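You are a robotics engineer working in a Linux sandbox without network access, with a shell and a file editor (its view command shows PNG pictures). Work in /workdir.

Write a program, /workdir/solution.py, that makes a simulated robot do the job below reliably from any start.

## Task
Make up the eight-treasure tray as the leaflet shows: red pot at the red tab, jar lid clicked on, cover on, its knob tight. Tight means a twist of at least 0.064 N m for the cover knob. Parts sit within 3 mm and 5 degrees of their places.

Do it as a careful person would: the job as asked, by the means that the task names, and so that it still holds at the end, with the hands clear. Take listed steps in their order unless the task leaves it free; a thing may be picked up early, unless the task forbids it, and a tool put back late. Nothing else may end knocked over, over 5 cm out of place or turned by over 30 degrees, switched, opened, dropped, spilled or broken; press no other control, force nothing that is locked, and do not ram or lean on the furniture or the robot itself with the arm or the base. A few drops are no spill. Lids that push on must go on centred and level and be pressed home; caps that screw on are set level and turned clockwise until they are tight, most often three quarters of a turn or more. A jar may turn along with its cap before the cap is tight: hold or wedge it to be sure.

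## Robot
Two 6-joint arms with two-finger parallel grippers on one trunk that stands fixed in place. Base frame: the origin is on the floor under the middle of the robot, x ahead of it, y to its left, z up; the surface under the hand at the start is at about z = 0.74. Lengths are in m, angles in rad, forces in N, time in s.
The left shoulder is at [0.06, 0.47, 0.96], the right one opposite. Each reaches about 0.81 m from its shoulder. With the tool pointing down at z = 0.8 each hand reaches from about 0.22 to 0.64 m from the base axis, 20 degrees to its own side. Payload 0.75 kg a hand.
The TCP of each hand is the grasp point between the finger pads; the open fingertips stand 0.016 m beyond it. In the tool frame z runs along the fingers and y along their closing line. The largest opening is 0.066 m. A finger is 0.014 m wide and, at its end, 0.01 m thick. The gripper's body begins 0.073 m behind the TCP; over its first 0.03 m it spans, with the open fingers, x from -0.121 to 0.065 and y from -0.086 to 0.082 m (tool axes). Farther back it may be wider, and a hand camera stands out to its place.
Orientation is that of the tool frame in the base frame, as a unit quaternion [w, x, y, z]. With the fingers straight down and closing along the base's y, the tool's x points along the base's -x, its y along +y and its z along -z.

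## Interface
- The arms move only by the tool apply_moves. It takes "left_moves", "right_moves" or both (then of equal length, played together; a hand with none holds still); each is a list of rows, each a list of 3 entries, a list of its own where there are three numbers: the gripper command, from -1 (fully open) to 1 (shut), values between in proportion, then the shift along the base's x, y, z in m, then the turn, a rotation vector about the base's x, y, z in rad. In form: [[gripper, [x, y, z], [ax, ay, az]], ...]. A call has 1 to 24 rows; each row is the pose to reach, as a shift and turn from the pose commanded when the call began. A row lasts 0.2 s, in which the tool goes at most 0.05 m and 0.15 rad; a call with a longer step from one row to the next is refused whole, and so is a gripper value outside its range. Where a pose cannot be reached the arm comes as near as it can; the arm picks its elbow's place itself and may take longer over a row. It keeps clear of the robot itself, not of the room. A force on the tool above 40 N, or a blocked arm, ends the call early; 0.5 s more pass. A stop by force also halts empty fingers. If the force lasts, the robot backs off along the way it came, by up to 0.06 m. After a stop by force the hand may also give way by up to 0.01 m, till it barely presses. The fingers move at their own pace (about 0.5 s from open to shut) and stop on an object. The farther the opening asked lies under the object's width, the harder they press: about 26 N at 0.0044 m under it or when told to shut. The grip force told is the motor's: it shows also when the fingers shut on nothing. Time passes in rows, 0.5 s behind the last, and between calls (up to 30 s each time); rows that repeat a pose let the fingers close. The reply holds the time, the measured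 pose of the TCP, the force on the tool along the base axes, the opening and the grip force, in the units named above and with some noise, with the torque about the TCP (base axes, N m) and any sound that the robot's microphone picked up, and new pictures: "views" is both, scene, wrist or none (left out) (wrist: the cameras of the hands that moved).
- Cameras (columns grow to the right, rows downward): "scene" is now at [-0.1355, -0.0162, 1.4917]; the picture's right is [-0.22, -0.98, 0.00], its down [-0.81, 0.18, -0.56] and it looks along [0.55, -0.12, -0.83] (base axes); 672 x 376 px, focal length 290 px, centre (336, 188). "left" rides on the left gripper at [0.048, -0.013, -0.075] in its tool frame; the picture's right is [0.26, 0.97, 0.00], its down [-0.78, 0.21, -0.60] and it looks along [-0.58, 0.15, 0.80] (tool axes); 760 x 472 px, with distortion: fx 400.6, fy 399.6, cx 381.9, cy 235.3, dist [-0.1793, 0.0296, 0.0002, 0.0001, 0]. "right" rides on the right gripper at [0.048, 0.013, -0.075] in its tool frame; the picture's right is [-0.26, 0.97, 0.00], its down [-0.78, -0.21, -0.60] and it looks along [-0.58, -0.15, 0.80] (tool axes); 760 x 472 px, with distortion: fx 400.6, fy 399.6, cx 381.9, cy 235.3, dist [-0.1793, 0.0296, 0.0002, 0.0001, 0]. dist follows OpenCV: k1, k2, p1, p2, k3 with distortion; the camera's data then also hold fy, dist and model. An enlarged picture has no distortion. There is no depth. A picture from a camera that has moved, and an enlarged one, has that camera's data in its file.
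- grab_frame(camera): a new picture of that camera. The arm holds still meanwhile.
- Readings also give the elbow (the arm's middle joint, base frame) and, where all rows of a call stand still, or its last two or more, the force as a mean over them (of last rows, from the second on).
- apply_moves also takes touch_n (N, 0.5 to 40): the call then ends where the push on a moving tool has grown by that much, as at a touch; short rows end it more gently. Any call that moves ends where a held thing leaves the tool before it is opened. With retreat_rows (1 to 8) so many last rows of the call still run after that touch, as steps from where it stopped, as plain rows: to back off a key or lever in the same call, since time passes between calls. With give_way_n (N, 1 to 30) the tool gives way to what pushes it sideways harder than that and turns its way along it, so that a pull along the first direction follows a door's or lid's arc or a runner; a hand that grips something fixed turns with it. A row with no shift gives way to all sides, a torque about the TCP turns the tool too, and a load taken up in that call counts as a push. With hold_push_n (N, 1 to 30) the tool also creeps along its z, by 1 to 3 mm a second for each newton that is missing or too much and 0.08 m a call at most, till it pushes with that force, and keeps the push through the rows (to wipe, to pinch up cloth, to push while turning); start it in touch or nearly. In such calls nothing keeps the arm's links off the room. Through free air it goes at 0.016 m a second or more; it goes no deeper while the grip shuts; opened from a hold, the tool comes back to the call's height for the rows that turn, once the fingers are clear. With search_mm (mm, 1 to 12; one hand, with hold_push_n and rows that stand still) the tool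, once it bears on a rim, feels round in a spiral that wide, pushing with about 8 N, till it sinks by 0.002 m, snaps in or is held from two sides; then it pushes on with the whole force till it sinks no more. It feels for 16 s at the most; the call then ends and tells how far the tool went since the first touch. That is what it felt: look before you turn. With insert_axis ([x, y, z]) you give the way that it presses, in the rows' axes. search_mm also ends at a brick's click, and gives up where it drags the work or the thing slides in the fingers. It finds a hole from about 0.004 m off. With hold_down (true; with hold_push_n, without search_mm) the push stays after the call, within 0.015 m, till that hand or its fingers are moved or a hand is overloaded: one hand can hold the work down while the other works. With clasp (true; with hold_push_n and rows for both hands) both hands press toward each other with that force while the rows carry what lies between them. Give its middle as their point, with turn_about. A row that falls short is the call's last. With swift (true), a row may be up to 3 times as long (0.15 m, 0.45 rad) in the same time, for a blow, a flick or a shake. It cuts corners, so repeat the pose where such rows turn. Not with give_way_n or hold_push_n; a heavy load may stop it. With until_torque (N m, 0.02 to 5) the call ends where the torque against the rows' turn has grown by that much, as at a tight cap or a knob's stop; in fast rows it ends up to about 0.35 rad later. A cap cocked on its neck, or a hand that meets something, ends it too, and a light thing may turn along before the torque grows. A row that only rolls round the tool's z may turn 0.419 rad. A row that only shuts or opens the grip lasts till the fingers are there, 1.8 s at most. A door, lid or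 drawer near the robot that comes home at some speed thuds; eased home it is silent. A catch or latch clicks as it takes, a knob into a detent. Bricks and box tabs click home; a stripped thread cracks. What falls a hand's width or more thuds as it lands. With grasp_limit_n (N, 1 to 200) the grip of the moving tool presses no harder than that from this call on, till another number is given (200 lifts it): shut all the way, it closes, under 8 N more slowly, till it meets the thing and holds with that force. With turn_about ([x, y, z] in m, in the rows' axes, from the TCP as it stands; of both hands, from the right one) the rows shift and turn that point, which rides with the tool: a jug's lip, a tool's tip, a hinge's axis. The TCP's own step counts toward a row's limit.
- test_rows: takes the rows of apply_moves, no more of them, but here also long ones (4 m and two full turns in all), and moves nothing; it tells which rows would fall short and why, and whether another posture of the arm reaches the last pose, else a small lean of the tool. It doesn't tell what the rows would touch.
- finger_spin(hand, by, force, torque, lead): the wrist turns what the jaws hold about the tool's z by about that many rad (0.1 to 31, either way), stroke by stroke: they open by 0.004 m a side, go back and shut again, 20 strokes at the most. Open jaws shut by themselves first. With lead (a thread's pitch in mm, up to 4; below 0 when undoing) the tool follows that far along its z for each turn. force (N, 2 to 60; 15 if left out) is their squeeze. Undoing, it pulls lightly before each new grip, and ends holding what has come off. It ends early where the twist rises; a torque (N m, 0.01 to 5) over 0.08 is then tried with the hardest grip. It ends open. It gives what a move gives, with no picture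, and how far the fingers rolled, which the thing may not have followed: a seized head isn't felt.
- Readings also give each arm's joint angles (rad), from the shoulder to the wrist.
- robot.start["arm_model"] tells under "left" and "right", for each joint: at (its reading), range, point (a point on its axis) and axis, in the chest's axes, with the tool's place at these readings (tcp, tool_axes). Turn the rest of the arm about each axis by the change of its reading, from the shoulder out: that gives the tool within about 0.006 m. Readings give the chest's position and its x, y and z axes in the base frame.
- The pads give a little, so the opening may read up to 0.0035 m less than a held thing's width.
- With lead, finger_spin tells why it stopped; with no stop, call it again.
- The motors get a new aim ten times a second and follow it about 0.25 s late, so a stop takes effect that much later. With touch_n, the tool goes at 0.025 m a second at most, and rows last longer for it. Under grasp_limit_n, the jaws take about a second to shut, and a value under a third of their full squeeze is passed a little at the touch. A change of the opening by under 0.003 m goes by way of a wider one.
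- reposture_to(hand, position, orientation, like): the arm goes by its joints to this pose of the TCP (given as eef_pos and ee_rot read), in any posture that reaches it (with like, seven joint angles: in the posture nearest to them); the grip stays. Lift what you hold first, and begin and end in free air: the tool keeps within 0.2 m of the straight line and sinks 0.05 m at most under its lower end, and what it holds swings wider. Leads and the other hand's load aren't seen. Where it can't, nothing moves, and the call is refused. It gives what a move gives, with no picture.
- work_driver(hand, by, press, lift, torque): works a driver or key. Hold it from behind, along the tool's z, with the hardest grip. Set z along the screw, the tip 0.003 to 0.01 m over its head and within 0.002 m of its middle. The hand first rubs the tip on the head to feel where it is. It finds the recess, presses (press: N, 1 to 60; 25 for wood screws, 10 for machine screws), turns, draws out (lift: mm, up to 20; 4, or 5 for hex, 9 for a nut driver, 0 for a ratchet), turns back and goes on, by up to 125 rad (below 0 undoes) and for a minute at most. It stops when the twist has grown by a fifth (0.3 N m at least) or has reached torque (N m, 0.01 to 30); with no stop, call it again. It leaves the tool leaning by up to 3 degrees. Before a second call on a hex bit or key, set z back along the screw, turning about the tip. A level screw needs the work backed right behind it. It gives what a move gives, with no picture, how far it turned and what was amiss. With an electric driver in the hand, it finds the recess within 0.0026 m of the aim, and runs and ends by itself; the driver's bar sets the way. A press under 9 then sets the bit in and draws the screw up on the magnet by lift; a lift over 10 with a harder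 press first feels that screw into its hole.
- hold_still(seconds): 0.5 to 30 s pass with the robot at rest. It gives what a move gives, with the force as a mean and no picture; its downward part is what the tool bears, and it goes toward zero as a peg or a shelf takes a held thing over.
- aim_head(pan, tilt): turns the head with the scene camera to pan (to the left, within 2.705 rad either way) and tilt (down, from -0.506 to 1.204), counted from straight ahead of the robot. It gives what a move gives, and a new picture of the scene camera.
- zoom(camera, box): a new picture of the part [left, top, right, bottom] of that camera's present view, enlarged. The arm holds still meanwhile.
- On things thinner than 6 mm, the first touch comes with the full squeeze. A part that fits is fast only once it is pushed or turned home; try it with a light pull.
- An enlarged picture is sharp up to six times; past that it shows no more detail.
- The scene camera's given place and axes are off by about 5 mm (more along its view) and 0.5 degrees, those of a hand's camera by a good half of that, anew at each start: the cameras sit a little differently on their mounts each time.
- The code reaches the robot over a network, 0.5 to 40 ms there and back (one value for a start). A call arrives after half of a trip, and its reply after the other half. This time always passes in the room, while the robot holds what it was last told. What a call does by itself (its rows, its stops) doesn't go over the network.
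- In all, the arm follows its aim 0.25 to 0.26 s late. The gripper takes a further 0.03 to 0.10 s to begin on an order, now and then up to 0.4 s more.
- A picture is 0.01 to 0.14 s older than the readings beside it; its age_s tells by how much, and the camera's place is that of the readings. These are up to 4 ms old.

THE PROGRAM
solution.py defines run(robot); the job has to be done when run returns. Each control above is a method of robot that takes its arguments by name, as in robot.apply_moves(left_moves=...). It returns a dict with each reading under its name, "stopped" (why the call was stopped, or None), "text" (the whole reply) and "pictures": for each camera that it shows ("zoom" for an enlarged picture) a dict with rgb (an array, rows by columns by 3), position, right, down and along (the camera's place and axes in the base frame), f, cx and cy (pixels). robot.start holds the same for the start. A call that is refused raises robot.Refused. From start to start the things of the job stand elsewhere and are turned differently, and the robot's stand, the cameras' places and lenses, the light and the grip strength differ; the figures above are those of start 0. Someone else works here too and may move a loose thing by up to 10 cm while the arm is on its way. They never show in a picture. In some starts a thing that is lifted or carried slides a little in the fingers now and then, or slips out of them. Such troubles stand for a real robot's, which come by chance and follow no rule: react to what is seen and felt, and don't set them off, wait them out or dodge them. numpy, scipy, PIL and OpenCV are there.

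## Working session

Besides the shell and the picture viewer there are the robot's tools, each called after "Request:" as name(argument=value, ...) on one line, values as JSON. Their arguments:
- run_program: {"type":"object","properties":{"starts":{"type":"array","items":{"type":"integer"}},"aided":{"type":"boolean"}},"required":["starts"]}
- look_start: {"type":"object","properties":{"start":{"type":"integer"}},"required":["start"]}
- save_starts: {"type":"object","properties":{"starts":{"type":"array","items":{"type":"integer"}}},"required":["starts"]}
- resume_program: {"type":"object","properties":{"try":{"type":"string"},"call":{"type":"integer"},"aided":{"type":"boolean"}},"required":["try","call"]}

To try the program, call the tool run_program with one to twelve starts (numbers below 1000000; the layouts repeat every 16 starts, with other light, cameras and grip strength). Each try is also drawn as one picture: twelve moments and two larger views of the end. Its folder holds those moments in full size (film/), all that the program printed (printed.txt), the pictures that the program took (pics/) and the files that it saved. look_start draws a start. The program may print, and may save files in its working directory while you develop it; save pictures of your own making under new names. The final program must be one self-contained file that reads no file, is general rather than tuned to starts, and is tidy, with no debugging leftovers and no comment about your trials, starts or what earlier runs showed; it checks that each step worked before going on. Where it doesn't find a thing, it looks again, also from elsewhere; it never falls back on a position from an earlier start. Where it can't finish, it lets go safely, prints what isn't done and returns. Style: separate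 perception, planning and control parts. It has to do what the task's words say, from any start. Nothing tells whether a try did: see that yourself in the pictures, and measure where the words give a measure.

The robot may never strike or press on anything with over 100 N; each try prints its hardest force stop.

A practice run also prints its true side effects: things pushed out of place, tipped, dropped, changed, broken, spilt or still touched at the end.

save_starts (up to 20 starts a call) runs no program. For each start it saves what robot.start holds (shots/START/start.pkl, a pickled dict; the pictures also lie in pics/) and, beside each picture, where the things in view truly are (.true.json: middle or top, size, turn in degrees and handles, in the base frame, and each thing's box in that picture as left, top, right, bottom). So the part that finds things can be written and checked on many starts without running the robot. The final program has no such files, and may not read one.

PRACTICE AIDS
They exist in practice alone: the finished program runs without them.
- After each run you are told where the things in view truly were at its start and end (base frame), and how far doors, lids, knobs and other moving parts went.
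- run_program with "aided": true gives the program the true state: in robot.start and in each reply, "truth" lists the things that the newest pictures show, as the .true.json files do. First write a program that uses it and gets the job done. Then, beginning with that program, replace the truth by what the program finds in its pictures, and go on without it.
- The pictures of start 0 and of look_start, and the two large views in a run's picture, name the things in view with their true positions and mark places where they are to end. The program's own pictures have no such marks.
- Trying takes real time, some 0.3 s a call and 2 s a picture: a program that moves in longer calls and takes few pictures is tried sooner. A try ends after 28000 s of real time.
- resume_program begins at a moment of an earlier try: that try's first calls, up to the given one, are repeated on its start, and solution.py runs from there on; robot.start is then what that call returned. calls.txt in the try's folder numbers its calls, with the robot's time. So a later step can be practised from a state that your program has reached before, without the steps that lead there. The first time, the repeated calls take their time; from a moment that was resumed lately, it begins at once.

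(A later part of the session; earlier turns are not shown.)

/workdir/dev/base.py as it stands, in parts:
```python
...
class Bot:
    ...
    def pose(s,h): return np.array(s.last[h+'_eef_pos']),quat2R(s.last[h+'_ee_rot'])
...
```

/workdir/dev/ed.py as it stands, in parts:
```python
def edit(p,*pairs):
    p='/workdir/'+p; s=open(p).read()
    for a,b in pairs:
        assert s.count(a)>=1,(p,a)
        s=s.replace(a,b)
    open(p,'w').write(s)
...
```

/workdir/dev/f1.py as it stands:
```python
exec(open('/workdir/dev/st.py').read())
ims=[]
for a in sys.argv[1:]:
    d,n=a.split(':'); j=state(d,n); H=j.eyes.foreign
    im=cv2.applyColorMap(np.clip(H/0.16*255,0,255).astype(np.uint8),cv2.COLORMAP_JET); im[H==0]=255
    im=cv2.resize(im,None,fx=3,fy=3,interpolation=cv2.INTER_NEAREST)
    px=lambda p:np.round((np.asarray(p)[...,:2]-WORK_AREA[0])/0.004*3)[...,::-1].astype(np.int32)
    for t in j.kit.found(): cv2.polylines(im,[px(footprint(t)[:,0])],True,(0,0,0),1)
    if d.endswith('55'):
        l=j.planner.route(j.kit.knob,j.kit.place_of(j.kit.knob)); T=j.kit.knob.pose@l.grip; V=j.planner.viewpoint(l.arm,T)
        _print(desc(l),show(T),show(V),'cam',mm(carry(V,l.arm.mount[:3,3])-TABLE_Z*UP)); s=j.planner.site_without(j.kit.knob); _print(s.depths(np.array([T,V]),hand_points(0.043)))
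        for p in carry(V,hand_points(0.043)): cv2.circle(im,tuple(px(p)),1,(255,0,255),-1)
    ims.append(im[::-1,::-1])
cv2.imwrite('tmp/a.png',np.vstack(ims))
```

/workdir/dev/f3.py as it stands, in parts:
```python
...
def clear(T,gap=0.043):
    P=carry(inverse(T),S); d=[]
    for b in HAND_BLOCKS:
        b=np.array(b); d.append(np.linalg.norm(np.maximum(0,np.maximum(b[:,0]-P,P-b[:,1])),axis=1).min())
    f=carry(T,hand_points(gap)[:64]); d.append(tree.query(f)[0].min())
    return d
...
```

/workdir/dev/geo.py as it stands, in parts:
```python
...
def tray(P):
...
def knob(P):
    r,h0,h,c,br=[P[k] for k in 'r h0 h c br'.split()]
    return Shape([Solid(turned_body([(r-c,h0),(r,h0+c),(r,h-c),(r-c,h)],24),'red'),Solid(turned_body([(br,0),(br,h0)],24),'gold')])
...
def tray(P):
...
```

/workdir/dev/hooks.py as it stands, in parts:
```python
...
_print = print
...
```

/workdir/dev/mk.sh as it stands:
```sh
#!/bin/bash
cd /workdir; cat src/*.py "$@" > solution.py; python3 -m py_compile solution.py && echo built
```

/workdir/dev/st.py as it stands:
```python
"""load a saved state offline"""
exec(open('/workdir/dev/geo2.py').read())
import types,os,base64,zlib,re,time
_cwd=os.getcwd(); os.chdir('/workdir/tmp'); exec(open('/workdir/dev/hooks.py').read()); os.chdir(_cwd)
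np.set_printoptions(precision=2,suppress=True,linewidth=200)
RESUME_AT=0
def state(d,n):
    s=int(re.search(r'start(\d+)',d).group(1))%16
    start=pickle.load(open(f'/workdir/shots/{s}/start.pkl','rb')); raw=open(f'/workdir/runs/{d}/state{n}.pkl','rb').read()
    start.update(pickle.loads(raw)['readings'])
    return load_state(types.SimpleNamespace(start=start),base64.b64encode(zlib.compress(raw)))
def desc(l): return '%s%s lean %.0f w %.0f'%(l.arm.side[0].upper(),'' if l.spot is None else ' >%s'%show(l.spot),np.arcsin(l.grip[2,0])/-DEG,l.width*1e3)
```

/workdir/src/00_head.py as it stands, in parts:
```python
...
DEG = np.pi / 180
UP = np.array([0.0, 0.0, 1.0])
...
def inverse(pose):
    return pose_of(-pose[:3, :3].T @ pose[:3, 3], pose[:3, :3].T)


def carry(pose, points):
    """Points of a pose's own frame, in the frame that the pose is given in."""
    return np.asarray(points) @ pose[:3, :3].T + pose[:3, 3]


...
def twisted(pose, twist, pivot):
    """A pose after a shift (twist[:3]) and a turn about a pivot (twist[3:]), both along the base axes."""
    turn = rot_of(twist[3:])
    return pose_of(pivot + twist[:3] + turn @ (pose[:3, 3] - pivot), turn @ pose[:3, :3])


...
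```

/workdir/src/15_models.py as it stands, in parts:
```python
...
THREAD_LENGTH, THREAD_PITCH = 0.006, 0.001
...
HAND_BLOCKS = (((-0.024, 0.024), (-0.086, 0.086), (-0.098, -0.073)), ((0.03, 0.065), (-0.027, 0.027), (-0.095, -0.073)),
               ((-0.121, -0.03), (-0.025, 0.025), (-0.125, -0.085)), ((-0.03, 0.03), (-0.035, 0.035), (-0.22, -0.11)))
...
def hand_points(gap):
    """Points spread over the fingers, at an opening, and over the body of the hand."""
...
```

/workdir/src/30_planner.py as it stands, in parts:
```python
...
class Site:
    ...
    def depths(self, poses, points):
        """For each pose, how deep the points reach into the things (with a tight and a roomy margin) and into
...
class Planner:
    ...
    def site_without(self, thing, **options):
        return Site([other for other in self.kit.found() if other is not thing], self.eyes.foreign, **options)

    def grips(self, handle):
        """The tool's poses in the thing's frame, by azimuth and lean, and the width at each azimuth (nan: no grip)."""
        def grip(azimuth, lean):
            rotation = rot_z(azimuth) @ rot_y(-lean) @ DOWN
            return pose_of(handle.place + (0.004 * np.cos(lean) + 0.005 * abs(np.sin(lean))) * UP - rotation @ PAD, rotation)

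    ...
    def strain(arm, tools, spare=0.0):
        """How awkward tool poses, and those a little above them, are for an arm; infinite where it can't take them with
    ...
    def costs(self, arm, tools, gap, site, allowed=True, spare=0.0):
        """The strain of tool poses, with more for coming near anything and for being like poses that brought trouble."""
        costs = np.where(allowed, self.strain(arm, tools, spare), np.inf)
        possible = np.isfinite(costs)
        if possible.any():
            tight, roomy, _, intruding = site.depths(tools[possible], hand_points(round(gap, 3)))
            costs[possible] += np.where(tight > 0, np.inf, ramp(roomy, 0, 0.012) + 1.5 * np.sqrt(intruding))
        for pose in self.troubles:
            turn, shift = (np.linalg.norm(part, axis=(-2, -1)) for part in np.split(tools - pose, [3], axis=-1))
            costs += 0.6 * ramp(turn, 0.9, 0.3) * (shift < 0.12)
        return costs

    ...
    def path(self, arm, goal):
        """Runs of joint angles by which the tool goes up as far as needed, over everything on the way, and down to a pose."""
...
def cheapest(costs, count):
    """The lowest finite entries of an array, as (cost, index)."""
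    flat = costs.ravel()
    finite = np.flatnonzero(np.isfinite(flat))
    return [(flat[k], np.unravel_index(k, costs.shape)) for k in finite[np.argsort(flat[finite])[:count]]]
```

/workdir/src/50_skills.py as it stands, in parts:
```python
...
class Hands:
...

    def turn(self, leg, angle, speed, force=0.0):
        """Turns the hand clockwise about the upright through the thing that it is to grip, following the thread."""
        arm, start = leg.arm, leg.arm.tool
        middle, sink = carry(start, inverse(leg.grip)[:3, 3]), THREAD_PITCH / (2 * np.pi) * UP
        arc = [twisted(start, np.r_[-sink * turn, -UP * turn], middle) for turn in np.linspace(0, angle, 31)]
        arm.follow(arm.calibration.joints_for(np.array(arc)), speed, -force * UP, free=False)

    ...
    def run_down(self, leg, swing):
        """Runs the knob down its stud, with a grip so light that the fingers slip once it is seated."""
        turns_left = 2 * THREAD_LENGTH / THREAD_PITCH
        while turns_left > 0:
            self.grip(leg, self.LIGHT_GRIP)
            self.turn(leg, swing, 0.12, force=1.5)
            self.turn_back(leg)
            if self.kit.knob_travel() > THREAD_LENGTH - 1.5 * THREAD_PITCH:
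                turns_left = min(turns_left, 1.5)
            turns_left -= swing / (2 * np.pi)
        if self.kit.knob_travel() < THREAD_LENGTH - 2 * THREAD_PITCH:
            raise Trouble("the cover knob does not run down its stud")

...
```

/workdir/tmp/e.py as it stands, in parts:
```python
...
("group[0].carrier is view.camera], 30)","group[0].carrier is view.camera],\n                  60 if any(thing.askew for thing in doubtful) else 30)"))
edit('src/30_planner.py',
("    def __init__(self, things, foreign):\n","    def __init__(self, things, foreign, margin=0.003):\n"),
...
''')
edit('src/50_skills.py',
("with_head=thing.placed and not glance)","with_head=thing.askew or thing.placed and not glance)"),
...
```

```bash
cd /workdir && export OMP_NUM_THREADS=1 OPENBLAS_NUM_THREADS=1 && cat dev/geo2.py | head -20; dev/mk.sh >/dev/null; python3 dev/f1.py 023_start55:466; python3 dev/f3.py | head -24
```

```text
import json,glob,pickle,sys
for f in sorted(glob.glob('/workdir/src/*.py')): exec(compile(open(f).read(),f,'exec'))
np.set_printoptions(precision=2,suppress=True,linewidth=200)
def load(path):
    p=json.load(open(path+'.json')); p['rgb']=cv2.imread(path+'.png')[...,::-1].copy(); return p
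def campose(p):
    R=np.array([p['right'],p['down'],p['along']]).T
    return pose_of(p['position'],Rotation.from_matrix(R).as_matrix())
def draw(view,fit,scale=2,crop=True):
    im=np.clip(view.image*170,0,255).astype(np.uint8)[...,::-1]
    im=cv2.resize(im,None,fx=scale,fy=scale,interpolation=cv2.INTER_CUBIC)
    allp=[]
    for s in fit.sightings:
        if s.view is not view: continue
        px,_=s.in_picture(); allp.append(px)
        ok=np.ones(len(px),bool)
        if s.offsets is not None:
            m,w=s.misses(2.0); ok=(abs(m)<1.3)&(w>0.15)
        for u,o in zip(px,ok):
            cv2.circle(im,tuple(np.round(((u+0.5)*scale-0.5)*16).astype(int)),20,(0,255,0) if o else (255,0,255),-1,cv2.LINE_AA,4)
R lean 40 w 29 [ 653.1 -404.9   29.1] [ 71.2 124.2 -25.9] [ 626.2 -358.9   79.1] [ 71.2 124.2 -25.9] cam [ 597.2 -281.7  103. ]
[[-0.01 -0.06]
 [-0.01 -0.06]
 [ 0.11 -0.04]
 [35.35  0.  ]]
[-0.01  0.   -0.  ]
4.9 up 0.000 az 290 lean 50 leeway -0.06 [ 5. 47. 24. 36.  5.] [ 0.37  1.25  0.65 -0.91  1.37  1.9 ]
4.9 up 0.006 az 290 lean 50 leeway -0.05 [ 5. 47. 25. 38.  5.] [ 0.37  1.24  0.66 -0.91  1.38  1.89]
4.0 up 0.000 az 290 lean 55 leeway -0.11 [12. 49. 25. 43.  4.] [ 0.39  1.3   0.62 -0.99  1.41  1.93]
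4.0 up 0.006 az 290 lean 55 leeway -0.09 [12. 49. 27. 44.  4.] [ 0.39  1.28  0.63 -0.99  1.41  1.93]
3.3 up 0.006 az 285 lean 45 leeway -0.12 [ 3. 49. 28. 38.  8.] [ 0.35  1.31  0.46 -0.8   1.48  1.83]
1.5 up 0.000 az 300 lean 55 leeway 0.05 [ 3. 39. 16. 32.  1.] [ 0.39  1.14  0.96 -1.09  1.18  2.  ]
1.5 up 0.006 az 300 lean 55 leeway 0.07 [ 3. 39. 17. 33.  1.] [ 0.39  1.12  0.96 -1.09  1.18  1.99]
1.4 up 0.000 az 305 lean 60 leeway 0.08 [ 5. 35. 12. 35.  1.] [ 0.41  1.11  1.08 -1.24  1.12  2.1 ]
1.4 up 0.006 az 305 lean 60 leeway 0.10 [ 5. 35. 14. 35.  1.] [ 0.41  1.09  1.08 -1.24  1.12  2.09]
1.2 up 0.000 az 300 lean 60 leeway 0.02 [ 9. 40. 17. 39.  1.] [ 0.41  1.17  0.95 -1.18  1.22  2.06]
1.2 up 0.006 az 300 lean 60 leeway 0.04 [ 9. 40. 19. 39.  1.] [ 0.41  1.15  0.96 -1.17  1.22  2.05]
1.1 up 0.000 az 310 lean 60 leeway 0.13 [ 2. 30.  7. 31.  1.] [ 0.4   1.06  1.19 -1.32  1.03  2.14]
1.1 up 0.006 az 310 lean 60 leeway 0.15 [ 2. 30.  8. 31.  1.] [ 0.4   1.04  1.2  -1.31  1.03  2.13]
0.9 up 0.000 az 295 lean 50 leeway 0.02 [ 1. 42. 19. 31.  1.] [ 0.37  1.17  0.82 -0.95  1.25  1.92]
0.9 up 0.006 az 295 lean 50 leeway 0.03 [ 1. 42. 20. 33.  1.] [ 0.37  1.16  0.83 -0.95  1.26  1.91]
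0.8 up 0.000 az 295 lean 60 leeway -0.05 [13. 46. 22. 45.  1.] [ 0.41  1.24  0.79 -1.12  1.32  2.02]
0.8 up 0.006 az 295 lean 60 leeway -0.04 [13. 46. 24. 45.  1.] [ 0.41  1.23  0.8  -1.12  1.33  2.01]
0.5 up 0.000 az 295 lean 55 leeway -0.01 [ 7. 44. 20. 37.  1.] [ 0.39  1.2   0.81 -1.04  1.29  1.97]
0.5 up 0.006 az 295 lean 55 leeway 0.00 [ 7. 44. 22. 38.  1.] [ 0.39  1.19  0.82 -1.04  1.29  1.97]
0.0 up 0.000 az 0 lean 5 leeway 0.06 [29.  0. 82. 22. 29.] [ 0.11  1.13  0.66 -0.02  1.26  0.15]
0.0 up 0.000 az 0 lean 10 leeway 0.16 [19.  0. 71. 11. 24.] [ 0.11  1.03  0.87 -0.04  1.07  0.16]
0.0 up 0.000 az 0 lean 15 leeway 0.24 [10.  0. 60.  0. 19.] [ 0.11  0.95  1.04 -0.05  0.89  0.18]
0.0 up 0.000 az 0 lean 20 leeway 0.29 [ 2.  0. 48.  0. 14.] [ 0.12  0.9   1.17 -0.07  0.73  0.2 ]
```

View /workdir/shots/7/pics/000_scene.png

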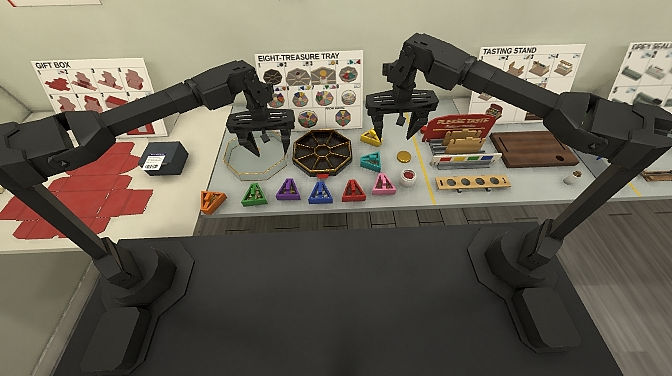

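```bash
cd /workdir && export OMP_NUM_THREADS=1 OPENBLAS_NUM_THREADS=1 && cat > dev/f4.py <<'E'
exec(open('/workdir/dev/f3.py').read().split('for up in')[0])
site=pl.site_without(knob); grips,w=pl.grips(knob.handle); T=knob.pose@grips
C=pl.costs(arm,T,knob.handle.widest_gap,site); St=pl.strain(arm,T)
def pen(T):
    P=carry(inverse(T),S); d=[]
    for b in HAND_BLOCKS:
        b=np.array(b); q=np.maximum(b[:,0]-P,P-b[:,1]); d.append(np.where(q.max(axis=1)<0,q.max(axis=1),np.linalg.norm(np.maximum(0,q),axis=1)).min())
    return np.round(np.array(d)*1e3)
for c,(a,n) in cheapest(C,30):
    D=site.depths(T[a,n][None],hand_points(0.043))[:,0]
    _print('az %d lean %d cost %.2f strain %.2f'%(a*15,round(pl.LEANS[n]/DEG),c,St[a,n]),D,pen(T[a,n]),round(clear(T[a,n])[-1]*1e3))
E
python3 dev/f4.py
```

```text
[-0.01  0.   -0.  ]
az 300 lean 55 cost 9.64 strain 1.84 [-0.01 -0.01  0.11 27.  ] [ 3. 38. 15. 31.] 1
az 300 lean 50 cost 9.69 strain 1.48 [-0.01 -0.01  0.11 29.95] [-2. 36. 15. 25.] 1
az 300 lean 45 cost 9.76 strain 1.19 [-0.01 -0.01  0.11 32.64] [-7. 33. 15. 22.] 1
az 300 lean 40 cost 9.85 strain 0.94 [-0.01 -0.01  0.11 35.35] [-12.  30.  18.  19.] 1
az 300 lean 35 cost 10.00 strain 0.72 [-0.01 -0.01  0.11 38.27] [-12.  26.  21.  18.] 2
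az 300 lean 30 cost 10.07 strain 0.55 [-0.01 -0.01  0.11 40.27] [-12.  21.  25.  17.] 3
az 300 lean 25 cost 10.20 strain 0.44 [-0.01 -0.01  0.11 42.35] [-12.  17.  29.  16.] 2
az 120 lean -20 cost 10.49 strain 0.43 [-0.01 -0.01  0.11 44.98] [-12.  30.  22.  15.] 1
az 300 lean 20 cost 10.54 strain 0.43 [-0.01 -0.01  0.11 45.46] [-12.  14.  34.  15.] 0
az 120 lean -15 cost 10.95 strain 0.56 [-0.01 -0.01  0.11 47.99] [-12.  35.  17.  16.] 0
az 315 lean 45 cost 11.00 strain 1.24 [-0.01 -0.01  0.12 42.33] [-12.  18.   5.  12.] 2
az 300 lean 15 cost 11.02 strain 0.58 [-0.01 -0.01  0.11 48.5 ] [-12.  13.  39.  16.] 2
az 315 lean 40 cost 11.09 strain 0.96 [-0.01 -0.01  0.11 45.59] [-12.  14.  10.   9.] 1
az 315 lean 35 cost 11.14 strain 0.72 [-0.01 -0.01  0.11 48.27] [-12.  10.  16.   7.] 1
az 315 lean 55 cost 11.25 strain 1.88 [-0.01 -0.01  0.13 39.  ] [-5. 24.  1. 20.] 3
az 315 lean 50 cost 11.27 strain 1.55 [-0.01 -0.01  0.12 41.99] [-10.  21.   1.  15.] 3
az 315 lean 30 cost 11.32 strain 0.52 [-0.01 -0.01  0.11 51.85] [-12.   5.  21.   7.] 2
az 315 lean 15 cost 11.46 strain 0.17 [-0.01 -0.01  0.11 56.63] [-12.  -1.  43.   6.] 3
az 135 lean -15 cost 11.46 strain 0.27 [-0.01 -0.01  0.11 55.62] [-12.  39.   1.   6.] 1
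az 315 lean 25 cost 11.48 strain 0.36 [-0.01 -0.01  0.11 54.95] [-12.   3.  29.   6.] 2
az 315 lean 20 cost 11.52 strain 0.23 [-0.01 -0.01  0.11 56.64] [-12.  -1.  36.   6.] 1
az 135 lean -20 cost 11.59 strain 0.33 [-0.01 -0.01  0.11 56.26] [-12.  32.   6.   6.] 2
az 135 lean -10 cost 11.65 strain 0.41 [-0.01 -0.01  0.11 56.11] [-12.  45.   1.   7.] 2
az 315 lean 10 cost 11.78 strain 0.40 [-0.01 -0.01  0.11 57.61] [-12.  -1.  50.   7.] 6
az 120 lean -10 cost 11.79 strain 0.96 [-0.01 -0.01  0.11 52.19] [-12.  40.  15.  16.] 2
az 300 lean 10 cost 11.86 strain 1.06 [-0.01 -0.01  0.11 51.84] [-12.  13.  44.  16.] 4
az 150 lean -10 cost 11.87 strain 0.29 [-0.01 -0.01  0.1  59.62] [-12.  52.  -9.   2.] 3
az 330 lean 15 cost 11.89 strain 0.11 [-0.01 -0.01  0.1  61.68] [-12. -11.  48.  -0.] 8
az 345 lean 10 cost 11.91 strain 0.07 [-0.01 -0.01  0.1  62.4 ] [ -1. -11.  64.   4.] 21
az 330 lean 10 cost 11.95 strain 0.15 [-0.01 -0.01  0.1  61.84] [-12. -11.  57.   2.] 12
```

View /workdir/tmp/a.png

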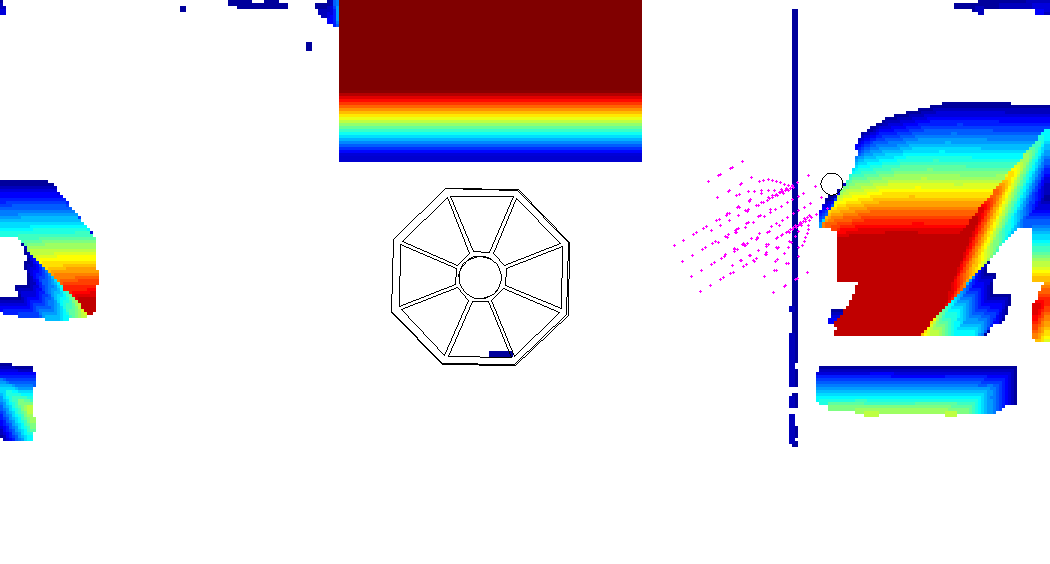

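```bash
cd /workdir && export OMP_NUM_THREADS=1 OPENBLAS_NUM_THREADS=1 && cat dev/ed.py && python3 - <<'E'
import sys; sys.path.insert(0,'dev')
from ed import *
edit('src/30_planner.py',("1.5 * np.sqrt(intruding))","1.5 * np.sqrt(intruding) + 0.3 * intruding)"))
edit('src/50_skills.py',
("""    def turn(self, leg, angle, speed, force=0.0):
        \"\"\"Turns the hand clockwise about the upright through the thing that it is to grip, following the thread.\"\"\"
        arm, start = leg.arm, leg.arm.tool
        middle, sink = carry(start, inverse(leg.grip)[:3, 3]), THREAD_PITCH / (2 * np.pi) * UP
        arc = [twisted(start, np.r_[-sink * turn, -UP * turn], middle) for turn in np.linspace(0, angle, 31)]
""","""    def turn(self, leg, angle, speed, force=0.0, pull=np.zeros(3)):
        \"\"\"Turns the hand clockwise about the upright through the thing that it is to grip, following the thread and
        shifting by `pull`.\"\"\"
        arm, start = leg.arm, leg.arm.tool
        middle, way = carry(start, inverse(leg.grip)[:3, 3]), np.r_[pull - THREAD_PITCH * angle / (2 * np.pi) * UP, -angle * UP]
        arc = [twisted(start, share * way, middle) for share in np.linspace(0, 1, 31)]
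"""),
("""        \"\"\"Runs the knob down its stud, with a grip so light that the fingers slip once it is seated.\"\"\"
        turns_left = 2 * THREAD_LENGTH / THREAD_PITCH
        while turns_left > 0:
            self.grip(leg, self.LIGHT_GRIP)
            self.turn(leg, swing, 0.12, force=1.5)
""","""        \"\"\"Runs the knob down its stud, with a grip so light that the fingers slip once it is seated. Should the tray
        creep, the strokes lead it back.\"\"\"
        turns_left, home = 2 * THREAD_LENGTH / THREAD_PITCH, self.kit.tray.pose[:3, 3]
        while turns_left > 0:
            self.grip(leg, self.LIGHT_GRIP)
            self.turn(leg, swing, 0.12, force=1.5, pull=np.clip(0.3 * (home - self.kit.tray.pose[:3, 3]), -0.003, 0.003))
"""))
E
python3 dev/f1.py 023_start55:466 | head -1; python3 dev/res.py 023_start55 466; dev/mk.sh dev/hooks.py tmp/blob.py dev/xr.py; sed -n 464,468p runs/023_start55/calls.txt | cut -c1-200
```

```text
def edit(p,*pairs):
    p='/workdir/'+p; s=open(p).read()
    for a,b in pairs:
        assert s.count(a)>=1,(p,a)
        s=s.replace(a,b)
    open(p,'w').write(s)
def between(p,a,b,new):
    p='/workdir/'+p; s=open(p).read(); i=s.index(a); j=s.index(b,i) if b else len(s)
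    open(p,'w').write(s[:i]+new+s[j:])
R lean 55 w 29 [ 651.6 -402.4   27.4] [ 63.9 111.5 -33.3] [ 620.4 -349.1   77.4] [ 63.9 111.5 -33.3] cam [ 589.7 -268.8   79.4]
built
464 656.4 s grab_frame
465 656.5 s grab_frame
466 656.5 s zoom
467 665.4 s apply_moves
468 668.8 s apply_moves
```

Request:
resume_program(try="023_start55", call=466, aided=true)

```text
start 55: the program ran to its end; ended at 1162 s after 321 calls; force stops 0; side effects: none; picture: runs/024_start55/film.png
truly, at the start (base frame, m): lacquer tray middle [0.555, 0.025, 0.755], turned -90.0 degrees; red snack pot middle [0.365, -0.081, 0.765], turned -89.0 degrees; teal snack pot middle [0.495, -0.159, 0.765], turned -4.0 degrees; orange snack pot middle [0.335, 0.416, 0.765], turned 81.0 degrees; purple snack pot middle [0.38, 0.146, 0.765], turned -92.0 degrees; yellow snack pot middle [0.621, -0.191, 0.765], turned 127.0 degrees; blue snack pot middle [0.361, 0.034, 0.765], turned -91.0 degrees; pink snack pot middle [0.388, -0.191, 0.765], turned -91.0 degrees; green snack pot middle [0.365, 0.266, 0.765], turned -84.0 degrees; seed jar middle [0.405, -0.285, 0.763], turned -15.0 degrees; tray cover middle [0.555, 0.283, 0.767], turned -90.0 degrees; jar lid middle [0.525, -0.3, 0.746], turned -173.0 degrees; cover knob middle [0.666, -0.411, 0.753], turned -140.0 degrees
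truly, at the end (base frame, m): lacquer tray middle [0.53, 0.057, 0.755], turned -91.0 degrees; red snack pot middle [0.469, 0.058, 0.771], turned -91.0 degrees; teal snack pot middle [0.488, 0.009, 0.771], turned -46.0 degrees; orange snack pot middle [0.538, -0.013, 0.771], turned -1.0 degrees; purple snack pot middle [0.588, 0.006, 0.771], turned 44.0 degrees; yellow snack pot middle [0.61, 0.057, 0.771], turned 89.0 degrees; blue snack pot middle [0.59, 0.106, 0.771], turned 134.0 degrees; pink snack pot middle [0.54, 0.127, 0.771], turned 179.0 degrees; green snack pot middle [0.49, 0.107, 0.771], turned -137.0 degrees; seed jar middle [0.538, 0.057, 0.769], turned -114.0 degrees; tray cover middle [0.539, 0.057, 0.789], turned -92.0 degrees; jar lid middle [0.538, 0.057, 0.792], turned -68.0 degrees; cover knob middle [0.539, 0.057, 0.82], turned -6.0 degrees; cone shelf middle [0.381, -0.52, 0.757], turned -90.0 degrees; express label middle [0.487, 0.63, 0.815], turned -90.0 degrees; shelf rest middle [0.381, -0.52, 0.747], turned -90.0 degrees
truly, parts that move: gift box right inner wall turns from 90 (shut) to 0 (open) degrees: 0 at the start, 0 to 0 on the way, 0 at the end; gift box right wall top turns from 90 (shut) to 0 (open) degrees: 0 at the start, 0 to 0 on the way, 0 at the end
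left []
```

```bash
cd /workdir; cut -c1-230 runs/024_start55/dev.txt | head -50; grep "stroke:" runs/024_start55/dev.txt | cut -c1-150 | sed -n '1~4p'; grep twist runs/024_start55/dev.txt | tail -12
```

```text
[466] take 
[466] reach cover knob right lean 55 
  look001 t=667 right corr [ 0.4 -0.   1.7] [-0.1 -0.1 -0. ] sd [1.8 1.9 0.6] kno:87/89  0.1s
  glance [] 0.2s
  look002 t=670 right corr [-0.4 -0.2 -1. ] [-0.1  0.1  0. ] sd [1.7 1.9 0.2] kno:77/84  0.2s
    settle 4.1 -> [ 0.3 -0.8  0.5  0.4  0.2 -0.5] in 3
    settle 2.1 -> [-0.9  0.4  0.  -1.9  1.2  1.4] in 2
  look003 t=677 right corr [0. 0. 0.] [ 0. -0.  0.] sd [1.9 2.  1.6] kno:60/61  0.2s
    take done gap 28.2 F [-2.2, 0.2, 0.0] 
      cover knob est [ 660.6 -410.7    0.6] [-0.7 -0.7  0.1] true ([0.668, -0.41, 0.754], -138.0, 0, [0.741, 0.767])
  look004 t=690 right corr [ 0.2 -0.   0.6] [ 0.  -0.1 -0. ] sd [1.6 1.4 0.1] tra:152/176 red:155/159 tea:135/141 ora:91/97 pur:10/18 yel:181/187 blu:249/267 pin:236/243 gre:113/145 cov:611/692 kno:67/81  0.9s
[488] lower_in 
  look005 t=692 right corr [ 0.4 -0.2 -0.6] [-0.1 -0.2 -0. ] sd [1.5 1.3 0.1] tra:151/174 red:156/159 tea:135/141 ora:70/77 pur:25/28 yel:179/196 blu:218/244 pin:244/250 gre:151/186 cov:617/696 kno:75/88  0.8s
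    settle 1.7 -> [-0.2 -0.4 -1.9 -7.1 -5.2  2.8] in 4
     hop h -0.7 [ 0.1 -0.2 -0.6] [-1.6, -2.4, 3.4]
    lower_in done gap 28.0 F [-1.6, -2.4, 3.4] h -0.7
      cover knob est [531.2  60.4  81.7] [  0.1   0.2 134.2] true ([0.538, 0.062, 0.826], -4.0, 0, [0.813, 0.839])
[496] let_go 
  look006 t=702 right corr [-0.1  0.2 -0.1] [ 0.  -0.1  0. ] sd [0.8 0.8 0.1] tra:152/172 red:156/159 tea:136/141 ora:102/108 pur:133/153 yel:265/268 blu:230/245 pin:226/236 gre:175/229 cov:720/795 kno:145/166  1.0s
    let_go done gap 43.2 F [4.0, 3.4, -1.3] rel [-0.1 -0.2 -0.5] [ 0.  -0.   0.6]
      cover knob est [532.3  62.   72. ] [  0.    0.  134.9] true ([0.538, 0.062, 0.826], -4.0, 0, [0.813, 0.839])
strokes left swing 75
[501] reach cover knob left lean 25 
  look007 t=714 left corr [0.2 2.1 1.2] [0.2 0.1 0.3] sd [0.8 0.8 0.1] tra:7/15 ora:94/95 pur:119/119 yel:74/75 blu:123/131 pin:158/162 gre:83/86 cov:212/239 kno:68/80  0.5s
  glance [] 0.4s
    glare 0.05
  look008 t=717 left corr [-0.4 -0.2 -0.4] [-0.1  0.  -0.1] sd [0.8 0.8 0.1] tra:152/186 red:156/159 tea:138/141 ora:219/229 pur:262/265 yel:77/77 blu:178/189 pin:304/311 gre:140/182 cov:602/669 kno:67/87  0.9s
    settle 2.1 -> [-0.2 -0.3  1.1  1.3  1.6  2.3] in 4
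    settle 1.4 -> [ 0.4  0.2  1.3 -2.3 -3.6  6.6] in 1
[515] run_down 
     push 1.5 [-3.7, 2.0, 2.0] [531.   65.4 842.5]
    glare 0.11
    glare 0.06
  look009 t=735 left corr [-0.1 -0.3 -0.2] [ 0.  -0.1 -0. ] sd [0.7 0.7 0.1] tra:152/186 red:155/159 tea:138/142 ora:227/238 pur:167/167 yel:30/31 blu:123/133 pin:288/294 gre:164/221 cov:552/621 kno:63/81  0.9s
    settle 1.5 -> [-0.7  0.  -2.   2.7  2.8  1.1] in 1
    stroke: travel -0.2 ([0.538, 0.062, 0.826], -79.0, 0.813) (-90.0, 0) ([0.53, 0.061, 0.755], -90.0)
     push 1.5 [-5.9, 3.7, 2.4] [531.5  63.4 843.3]
  look010 t=748 left corr [0.1 0.  0.2] [ 0. -0.  0.] sd [0.6 0.7 0.1] tra:154/187 red:156/159 tea:138/144 ora:232/243 pur:155/155 yel:25/25 blu:114/125 pin:286/294 gre:163/228 cov:538/615 kno:66/83  0.9s
    settle 0.5 -> [-0.2 -0.4  0.4 -1.7 -4.7 -2. ] in 0
    stroke: travel -0.0 ([0.538, 0.062, 0.826], -152.0, 0.813) (-90.0, 0) ([0.53, 0.061, 0.755], -90.0)
     push 1.5 [-2.4, 1.4, 0.7] [531.   63.4 841.9]
    glare 0.06
  look011 t=760 left corr [ 0.  -0.1  0.2] [-0. -0. -0.] sd [0.6 0.6 0.1] tra:159/182 red:156/159 tea:138/145 ora:233/243 pur:157/157 yel:25/25 blu:114/128 pin:287/295 gre:163/222 cov:551/617 kno:68/83  0.9s
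    settle 0.6 -> [ 0.  -0.5 -0.8 -1.9 -0.   2. ] in 0
    stroke: travel 0.2 ([0.538, 0.062, 0.825], 133.0, 0.812) (-90.0, 0) ([0.53, 0.061, 0.755], -90.0)
     push 1.5 [-4.4, 3.2, 2.0] [530.9  63.7 842.3]
    glare 0.05
  look012 t=771 left corr [ 0.   0.  -0.3] [0. 0. 0.] sd [0.6 0.6 0.1] tra:161/187 red:155/161 tea:138/145 ora:229/240 pur:154/155 yel:28/28 blu:110/124 pin:290/296 gre:169/228 cov:550/615 kno:68/84  1.0s
    settle 0.6 -> [-0.6  0.3  0.1 -1.6  0.7 -0.1] in 0
    stroke: travel 0.2 ([0.537, 0.061, 0.825], 59.0, 0.812) (-90.0, 0) ([0.53, 0.061, 0.755], -90.0)
    stroke: travel -0.2 ([0.538, 0.062, 0.826], -79.0, 0.813) (-90.0, 0) ([0.53, 0.061, 0.755], -90.0)
    stroke: travel 0.6 ([0.538, 0.061, 0.825], -16.0, 0.812) (-90.0, 0) ([0.53, 0.061, 0.755], -90.0)
    stroke: travel 1.3 ([0.538, 0.06, 0.824], 46.0, 0.811) (-90.0, 0) ([0.53, 0.061, 0.755], -90.0)
    stroke: travel 2.2 ([0.539, 0.059, 0.823], 106.0, 0.81) (-90.0, 0) ([0.53, 0.06, 0.755], -90.0)
    stroke: travel 3.1 ([0.538, 0.06, 0.823], 168.0, 0.81) (-90.0, 0) ([0.53, 0.059, 0.755], -90.0)
    stroke: travel 3.7 ([0.538, 0.059, 0.822], -132.0, 0.809) (-91.0, 0) ([0.53, 0.059, 0.755], -91.0)
    stroke: travel 4.5 ([0.538, 0.058, 0.821], -70.0, 0.808) (-91.0, 0) ([0.53, 0.059, 0.755], -91.0)
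    stroke: travel 5.3 ([0.538, 0.058, 0.82], 1.0, 0.807) (-91.0, 0) ([0.53, 0.059, 0.755], -91.0)
    stroke: travel 5.4 ([0.539, 0.057, 0.82], -6.0, 0.807) (-92.0, 0) ([0.53, 0.057, 0.755], -91.0)
    twist 0.030 gap 43.1 grasp 0.1
    twist 0.036 gap 43.1 grasp 0.1
    twist 0.028 gap 43.1 grasp 0.0
    twist 0.250 gap 28.7 grasp 18.1
    twist 0.281 gap 28.6 grasp 20.2
```

View /workdir/runs/024_start55/film.png

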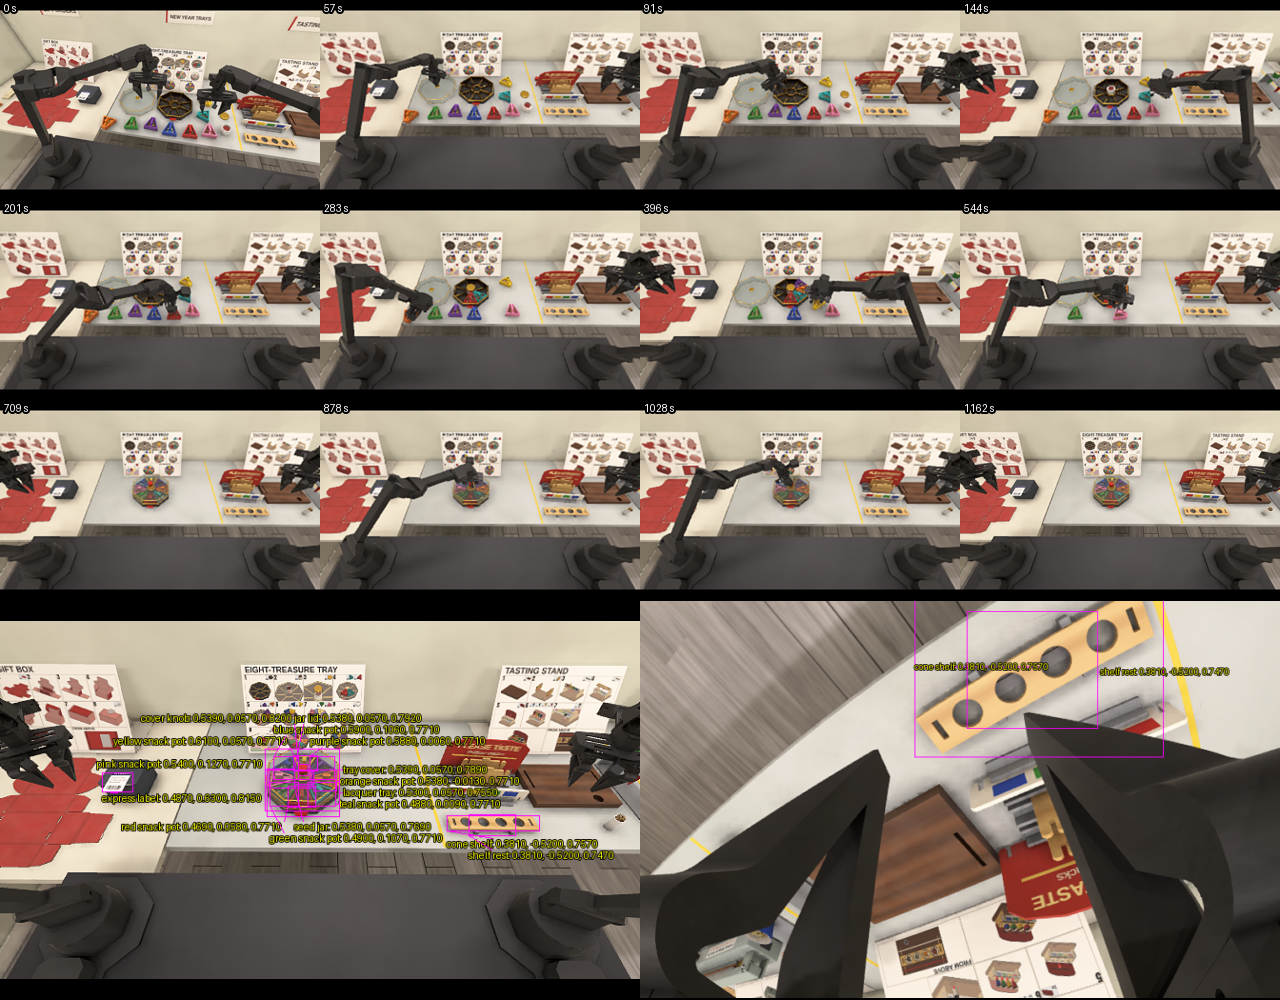

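```bash
cd /workdir && for r in runs/0[012]*; do if [ -f $r/printed.txt ] && grep -q -E "Could not|Planning anew|Not done" $r/printed.txt; then echo "== $r"; grep -E "Could not|Planning anew|Not done" $r/printed.txt | cut -c1-170 | uniq -c | head -8; fi; done 2>/dev/null | tail -120
```

```text
== runs/020_start101
      1 Planning anew: the pink pot has been moved.
== runs/020_start103
      1 Planning anew: the tray has been moved.
== runs/020_start104
      1 Could not put the teal pot in its place: the teal pot does not sit in its place.
      1 Planning anew: the orange pot has been moved.
== runs/020_start106
      1 Could not put the purple pot in its place: the purple pot does not sit in its place.
      1 Planning anew: the purple pot has settled into its place.
== runs/020_start108
      1 Planning anew: the purple pot has been moved.
== runs/020_start111
      1 Planning anew: the teal pot has been moved.
      1 Could not put the orange pot in its place: the right arm was stopped: stopped in row 2 (right hand): the held thing left the tool; the commanded pose is now the measured 
      1 Could not put the green pot in its place: the right arm was stopped: stopped in row 3 (right hand): the held thing left the tool; the commanded pose is now the measured o
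== runs/020_start97
      1 Could not put the yellow pot in its place: the yellow pot does not go down into its place.
      1 Could not clear the hands: the right arm was stopped: stopped in row 9 (right hand): the force on the tool passed its limit at 40 N (the readings are from after the stop)
      1 Could not clear the hands: the right arm was stopped: stopped in row 8 (right hand): the force on the tool passed its limit at 45 N (the readings are from after the stop)
      1 Could not clear the hands: the right arm was stopped: stopped in row 8 (right hand): the force on the tool passed its limit at 44 N (the readings are from after the stop)
      9 Planning anew: the yellow pot has been moved.
      1 Could not clear the hands: the yellow pot has been moved.
      1 Not done: put the yellow pot in its place; put the blue pot in its place; put the pink pot in its place; put the green pot in its place; put the cover in its place; put t
== runs/020_start98
      1 Planning anew: the seed jar has been moved.
== runs/020_start99
      1 Could not click the jar lid on: the jar lid does not sit in its place.
== runs/021_start17
      1 Could not put the purple pot in its place: the right arm was stopped: stopped in row 2 (right hand): the held thing left the tool; the commanded pose is now the measured 
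      1 Could not put the pink pot in its place: the pink pot is not where it should be.
      1 Could not put the cover knob in its place: the cover knob does not sit in its place.
      9 Could not put the cover knob in its place: no way found to bring the cover knob to its place.
      1 Not done: put the cover knob in its place; tighten the cover knob.
== runs/021_start20
      1 Planning anew: the jar lid has been moved.
      1 Could not put the orange pot in its place: the left arm was stopped: stopped in row 6 (left hand): the held thing left the tool; the commanded pose is now the measured on
      1 Could not put the cover knob in its place: the cover knob does not sit in its place.
== runs/021_start27
      1 Could not put the jar lid in its place: the right arm was stopped: stopped in row 7 (right hand): the held thing left the tool; the commanded pose is now the measured one
== runs/021_start31
      1 Could not put the red pot in its place: the right arm was stopped: stopped in row 2 (right hand): the held thing left the tool; the commanded pose is now the measured one
      1 Planning anew: the orange pot has been moved.
== runs/022_start32
      1 Planning anew: the blue pot has been moved.
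      1 Could not put the jar lid in its place: the right arm was stopped: dropped on purpose.
      1 Could not put the red pot in its place: the right arm was stopped: dropped on purpose.
      9 Could not put the red pot in its place: no way found to bring the red pot to its place.
      1 Not done: put the red pot in its place; put the teal pot in its place; put the orange pot in its place; put the purple pot in its place; put the yellow pot in its place; 
== runs/022_start34
      1 Could not put the jar lid in its place: the right arm was stopped: dropped on purpose.
      1 Could not put the jar lid in its place: the fingers shut to 11.1 mm on the jar lid.
      1 Could not bring the tray within reach: the left arm was stopped: stopped in row 3 (left hand): the held thing left the tool; the commanded pose is now the measured one.
      1 Could not bring the tray within reach: the right arm was stopped: dropped on purpose.
      8 Could not put the jar lid in its place: the jar lid does not go down into its place.
      1 Not done: put the jar lid in its place; click the jar lid on; put the red pot in its place; put the teal pot in its place; put the orange pot in its place; put the purple
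== runs/022_start37
      1 Could not put the jar lid in its place: the right arm was stopped: dropped on purpose.
      5 Could not put the jar lid in its place: the jar lid does not go down into its place.
      1 Could not clear the hands: the right arm was stopped: stopped in row 3 (right hand): the held thing left the tool; the commanded pose is now the measured one.
      1 Planning anew: the jar lid has been moved.
      3 Could not put the jar lid in its place: the jar lid does not go down into its place.
      1 Not done: put the jar lid in its place; click the jar lid on; put the red pot in its place; put the teal pot in its place; put the orange pot in its place; put the purple
== runs/022_start45
      1 Could not put the jar lid in its place: the right arm was stopped: dropped on purpose.
      9 Could not put the jar lid in its place: no way found to bring the jar lid to its place.
      1 Not done: put the jar lid in its place; click the jar lid on; put the red pot in its place; put the teal pot in its place; put the orange pot in its place; put the purple
== runs/023_start48
      1 Could not put the seed jar in its place: the seed jar is not where it should be.
      1 Could not clear the hands: the right arm was stopped: stopped in row 6 (right hand): the force on the tool passed its limit at 43 N (the readings are from after the stop)
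      1 Could not clear the hands: the right arm was stopped: stopped in row 6 (right hand): the force on the tool passed its limit at 40 N (the readings are from after the stop)
      1 Could not clear the hands: the right arm was stopped: stopped in row 6 (right hand): the force on the tool passed its limit at 44 N (the readings are from after the stop)
      3 Could not clear the hands: the right arm was stopped: stopped in row 6 (right hand): the force on the tool passed its limit at 46 N (the readings are from after the stop)
      1 Could not set the seed jar upright: the seed jar is not where it should be.
== runs/023_start51
      1 Could not put the seed jar in its place: the seed jar is not where it should be.
== runs/023_start53
      1 Could not put the red pot in its place: the right arm was stopped: stopped in row 1 (right hand): the held thing left the tool; the commanded pose is now the measured one
== runs/023_start55
     10 Could not put the cover knob in its place: the cover knob is not where it should be.
      1 Not done: put the cover knob in its place; tighten the cover knob.
== runs/023_start57
      1 Planning anew: the seed jar has been moved.
      1 Could not put the yellow pot in its place: the left arm was stopped: stopped in row 2 (left hand): the held thing left the tool; the commanded pose is now the measured on
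```

```bash
cd /workdir && rm -rf tmp/src_v5 && cp -r src tmp/src_v5 && dev/mk.sh dev/hooks.py
```

```text
built
```

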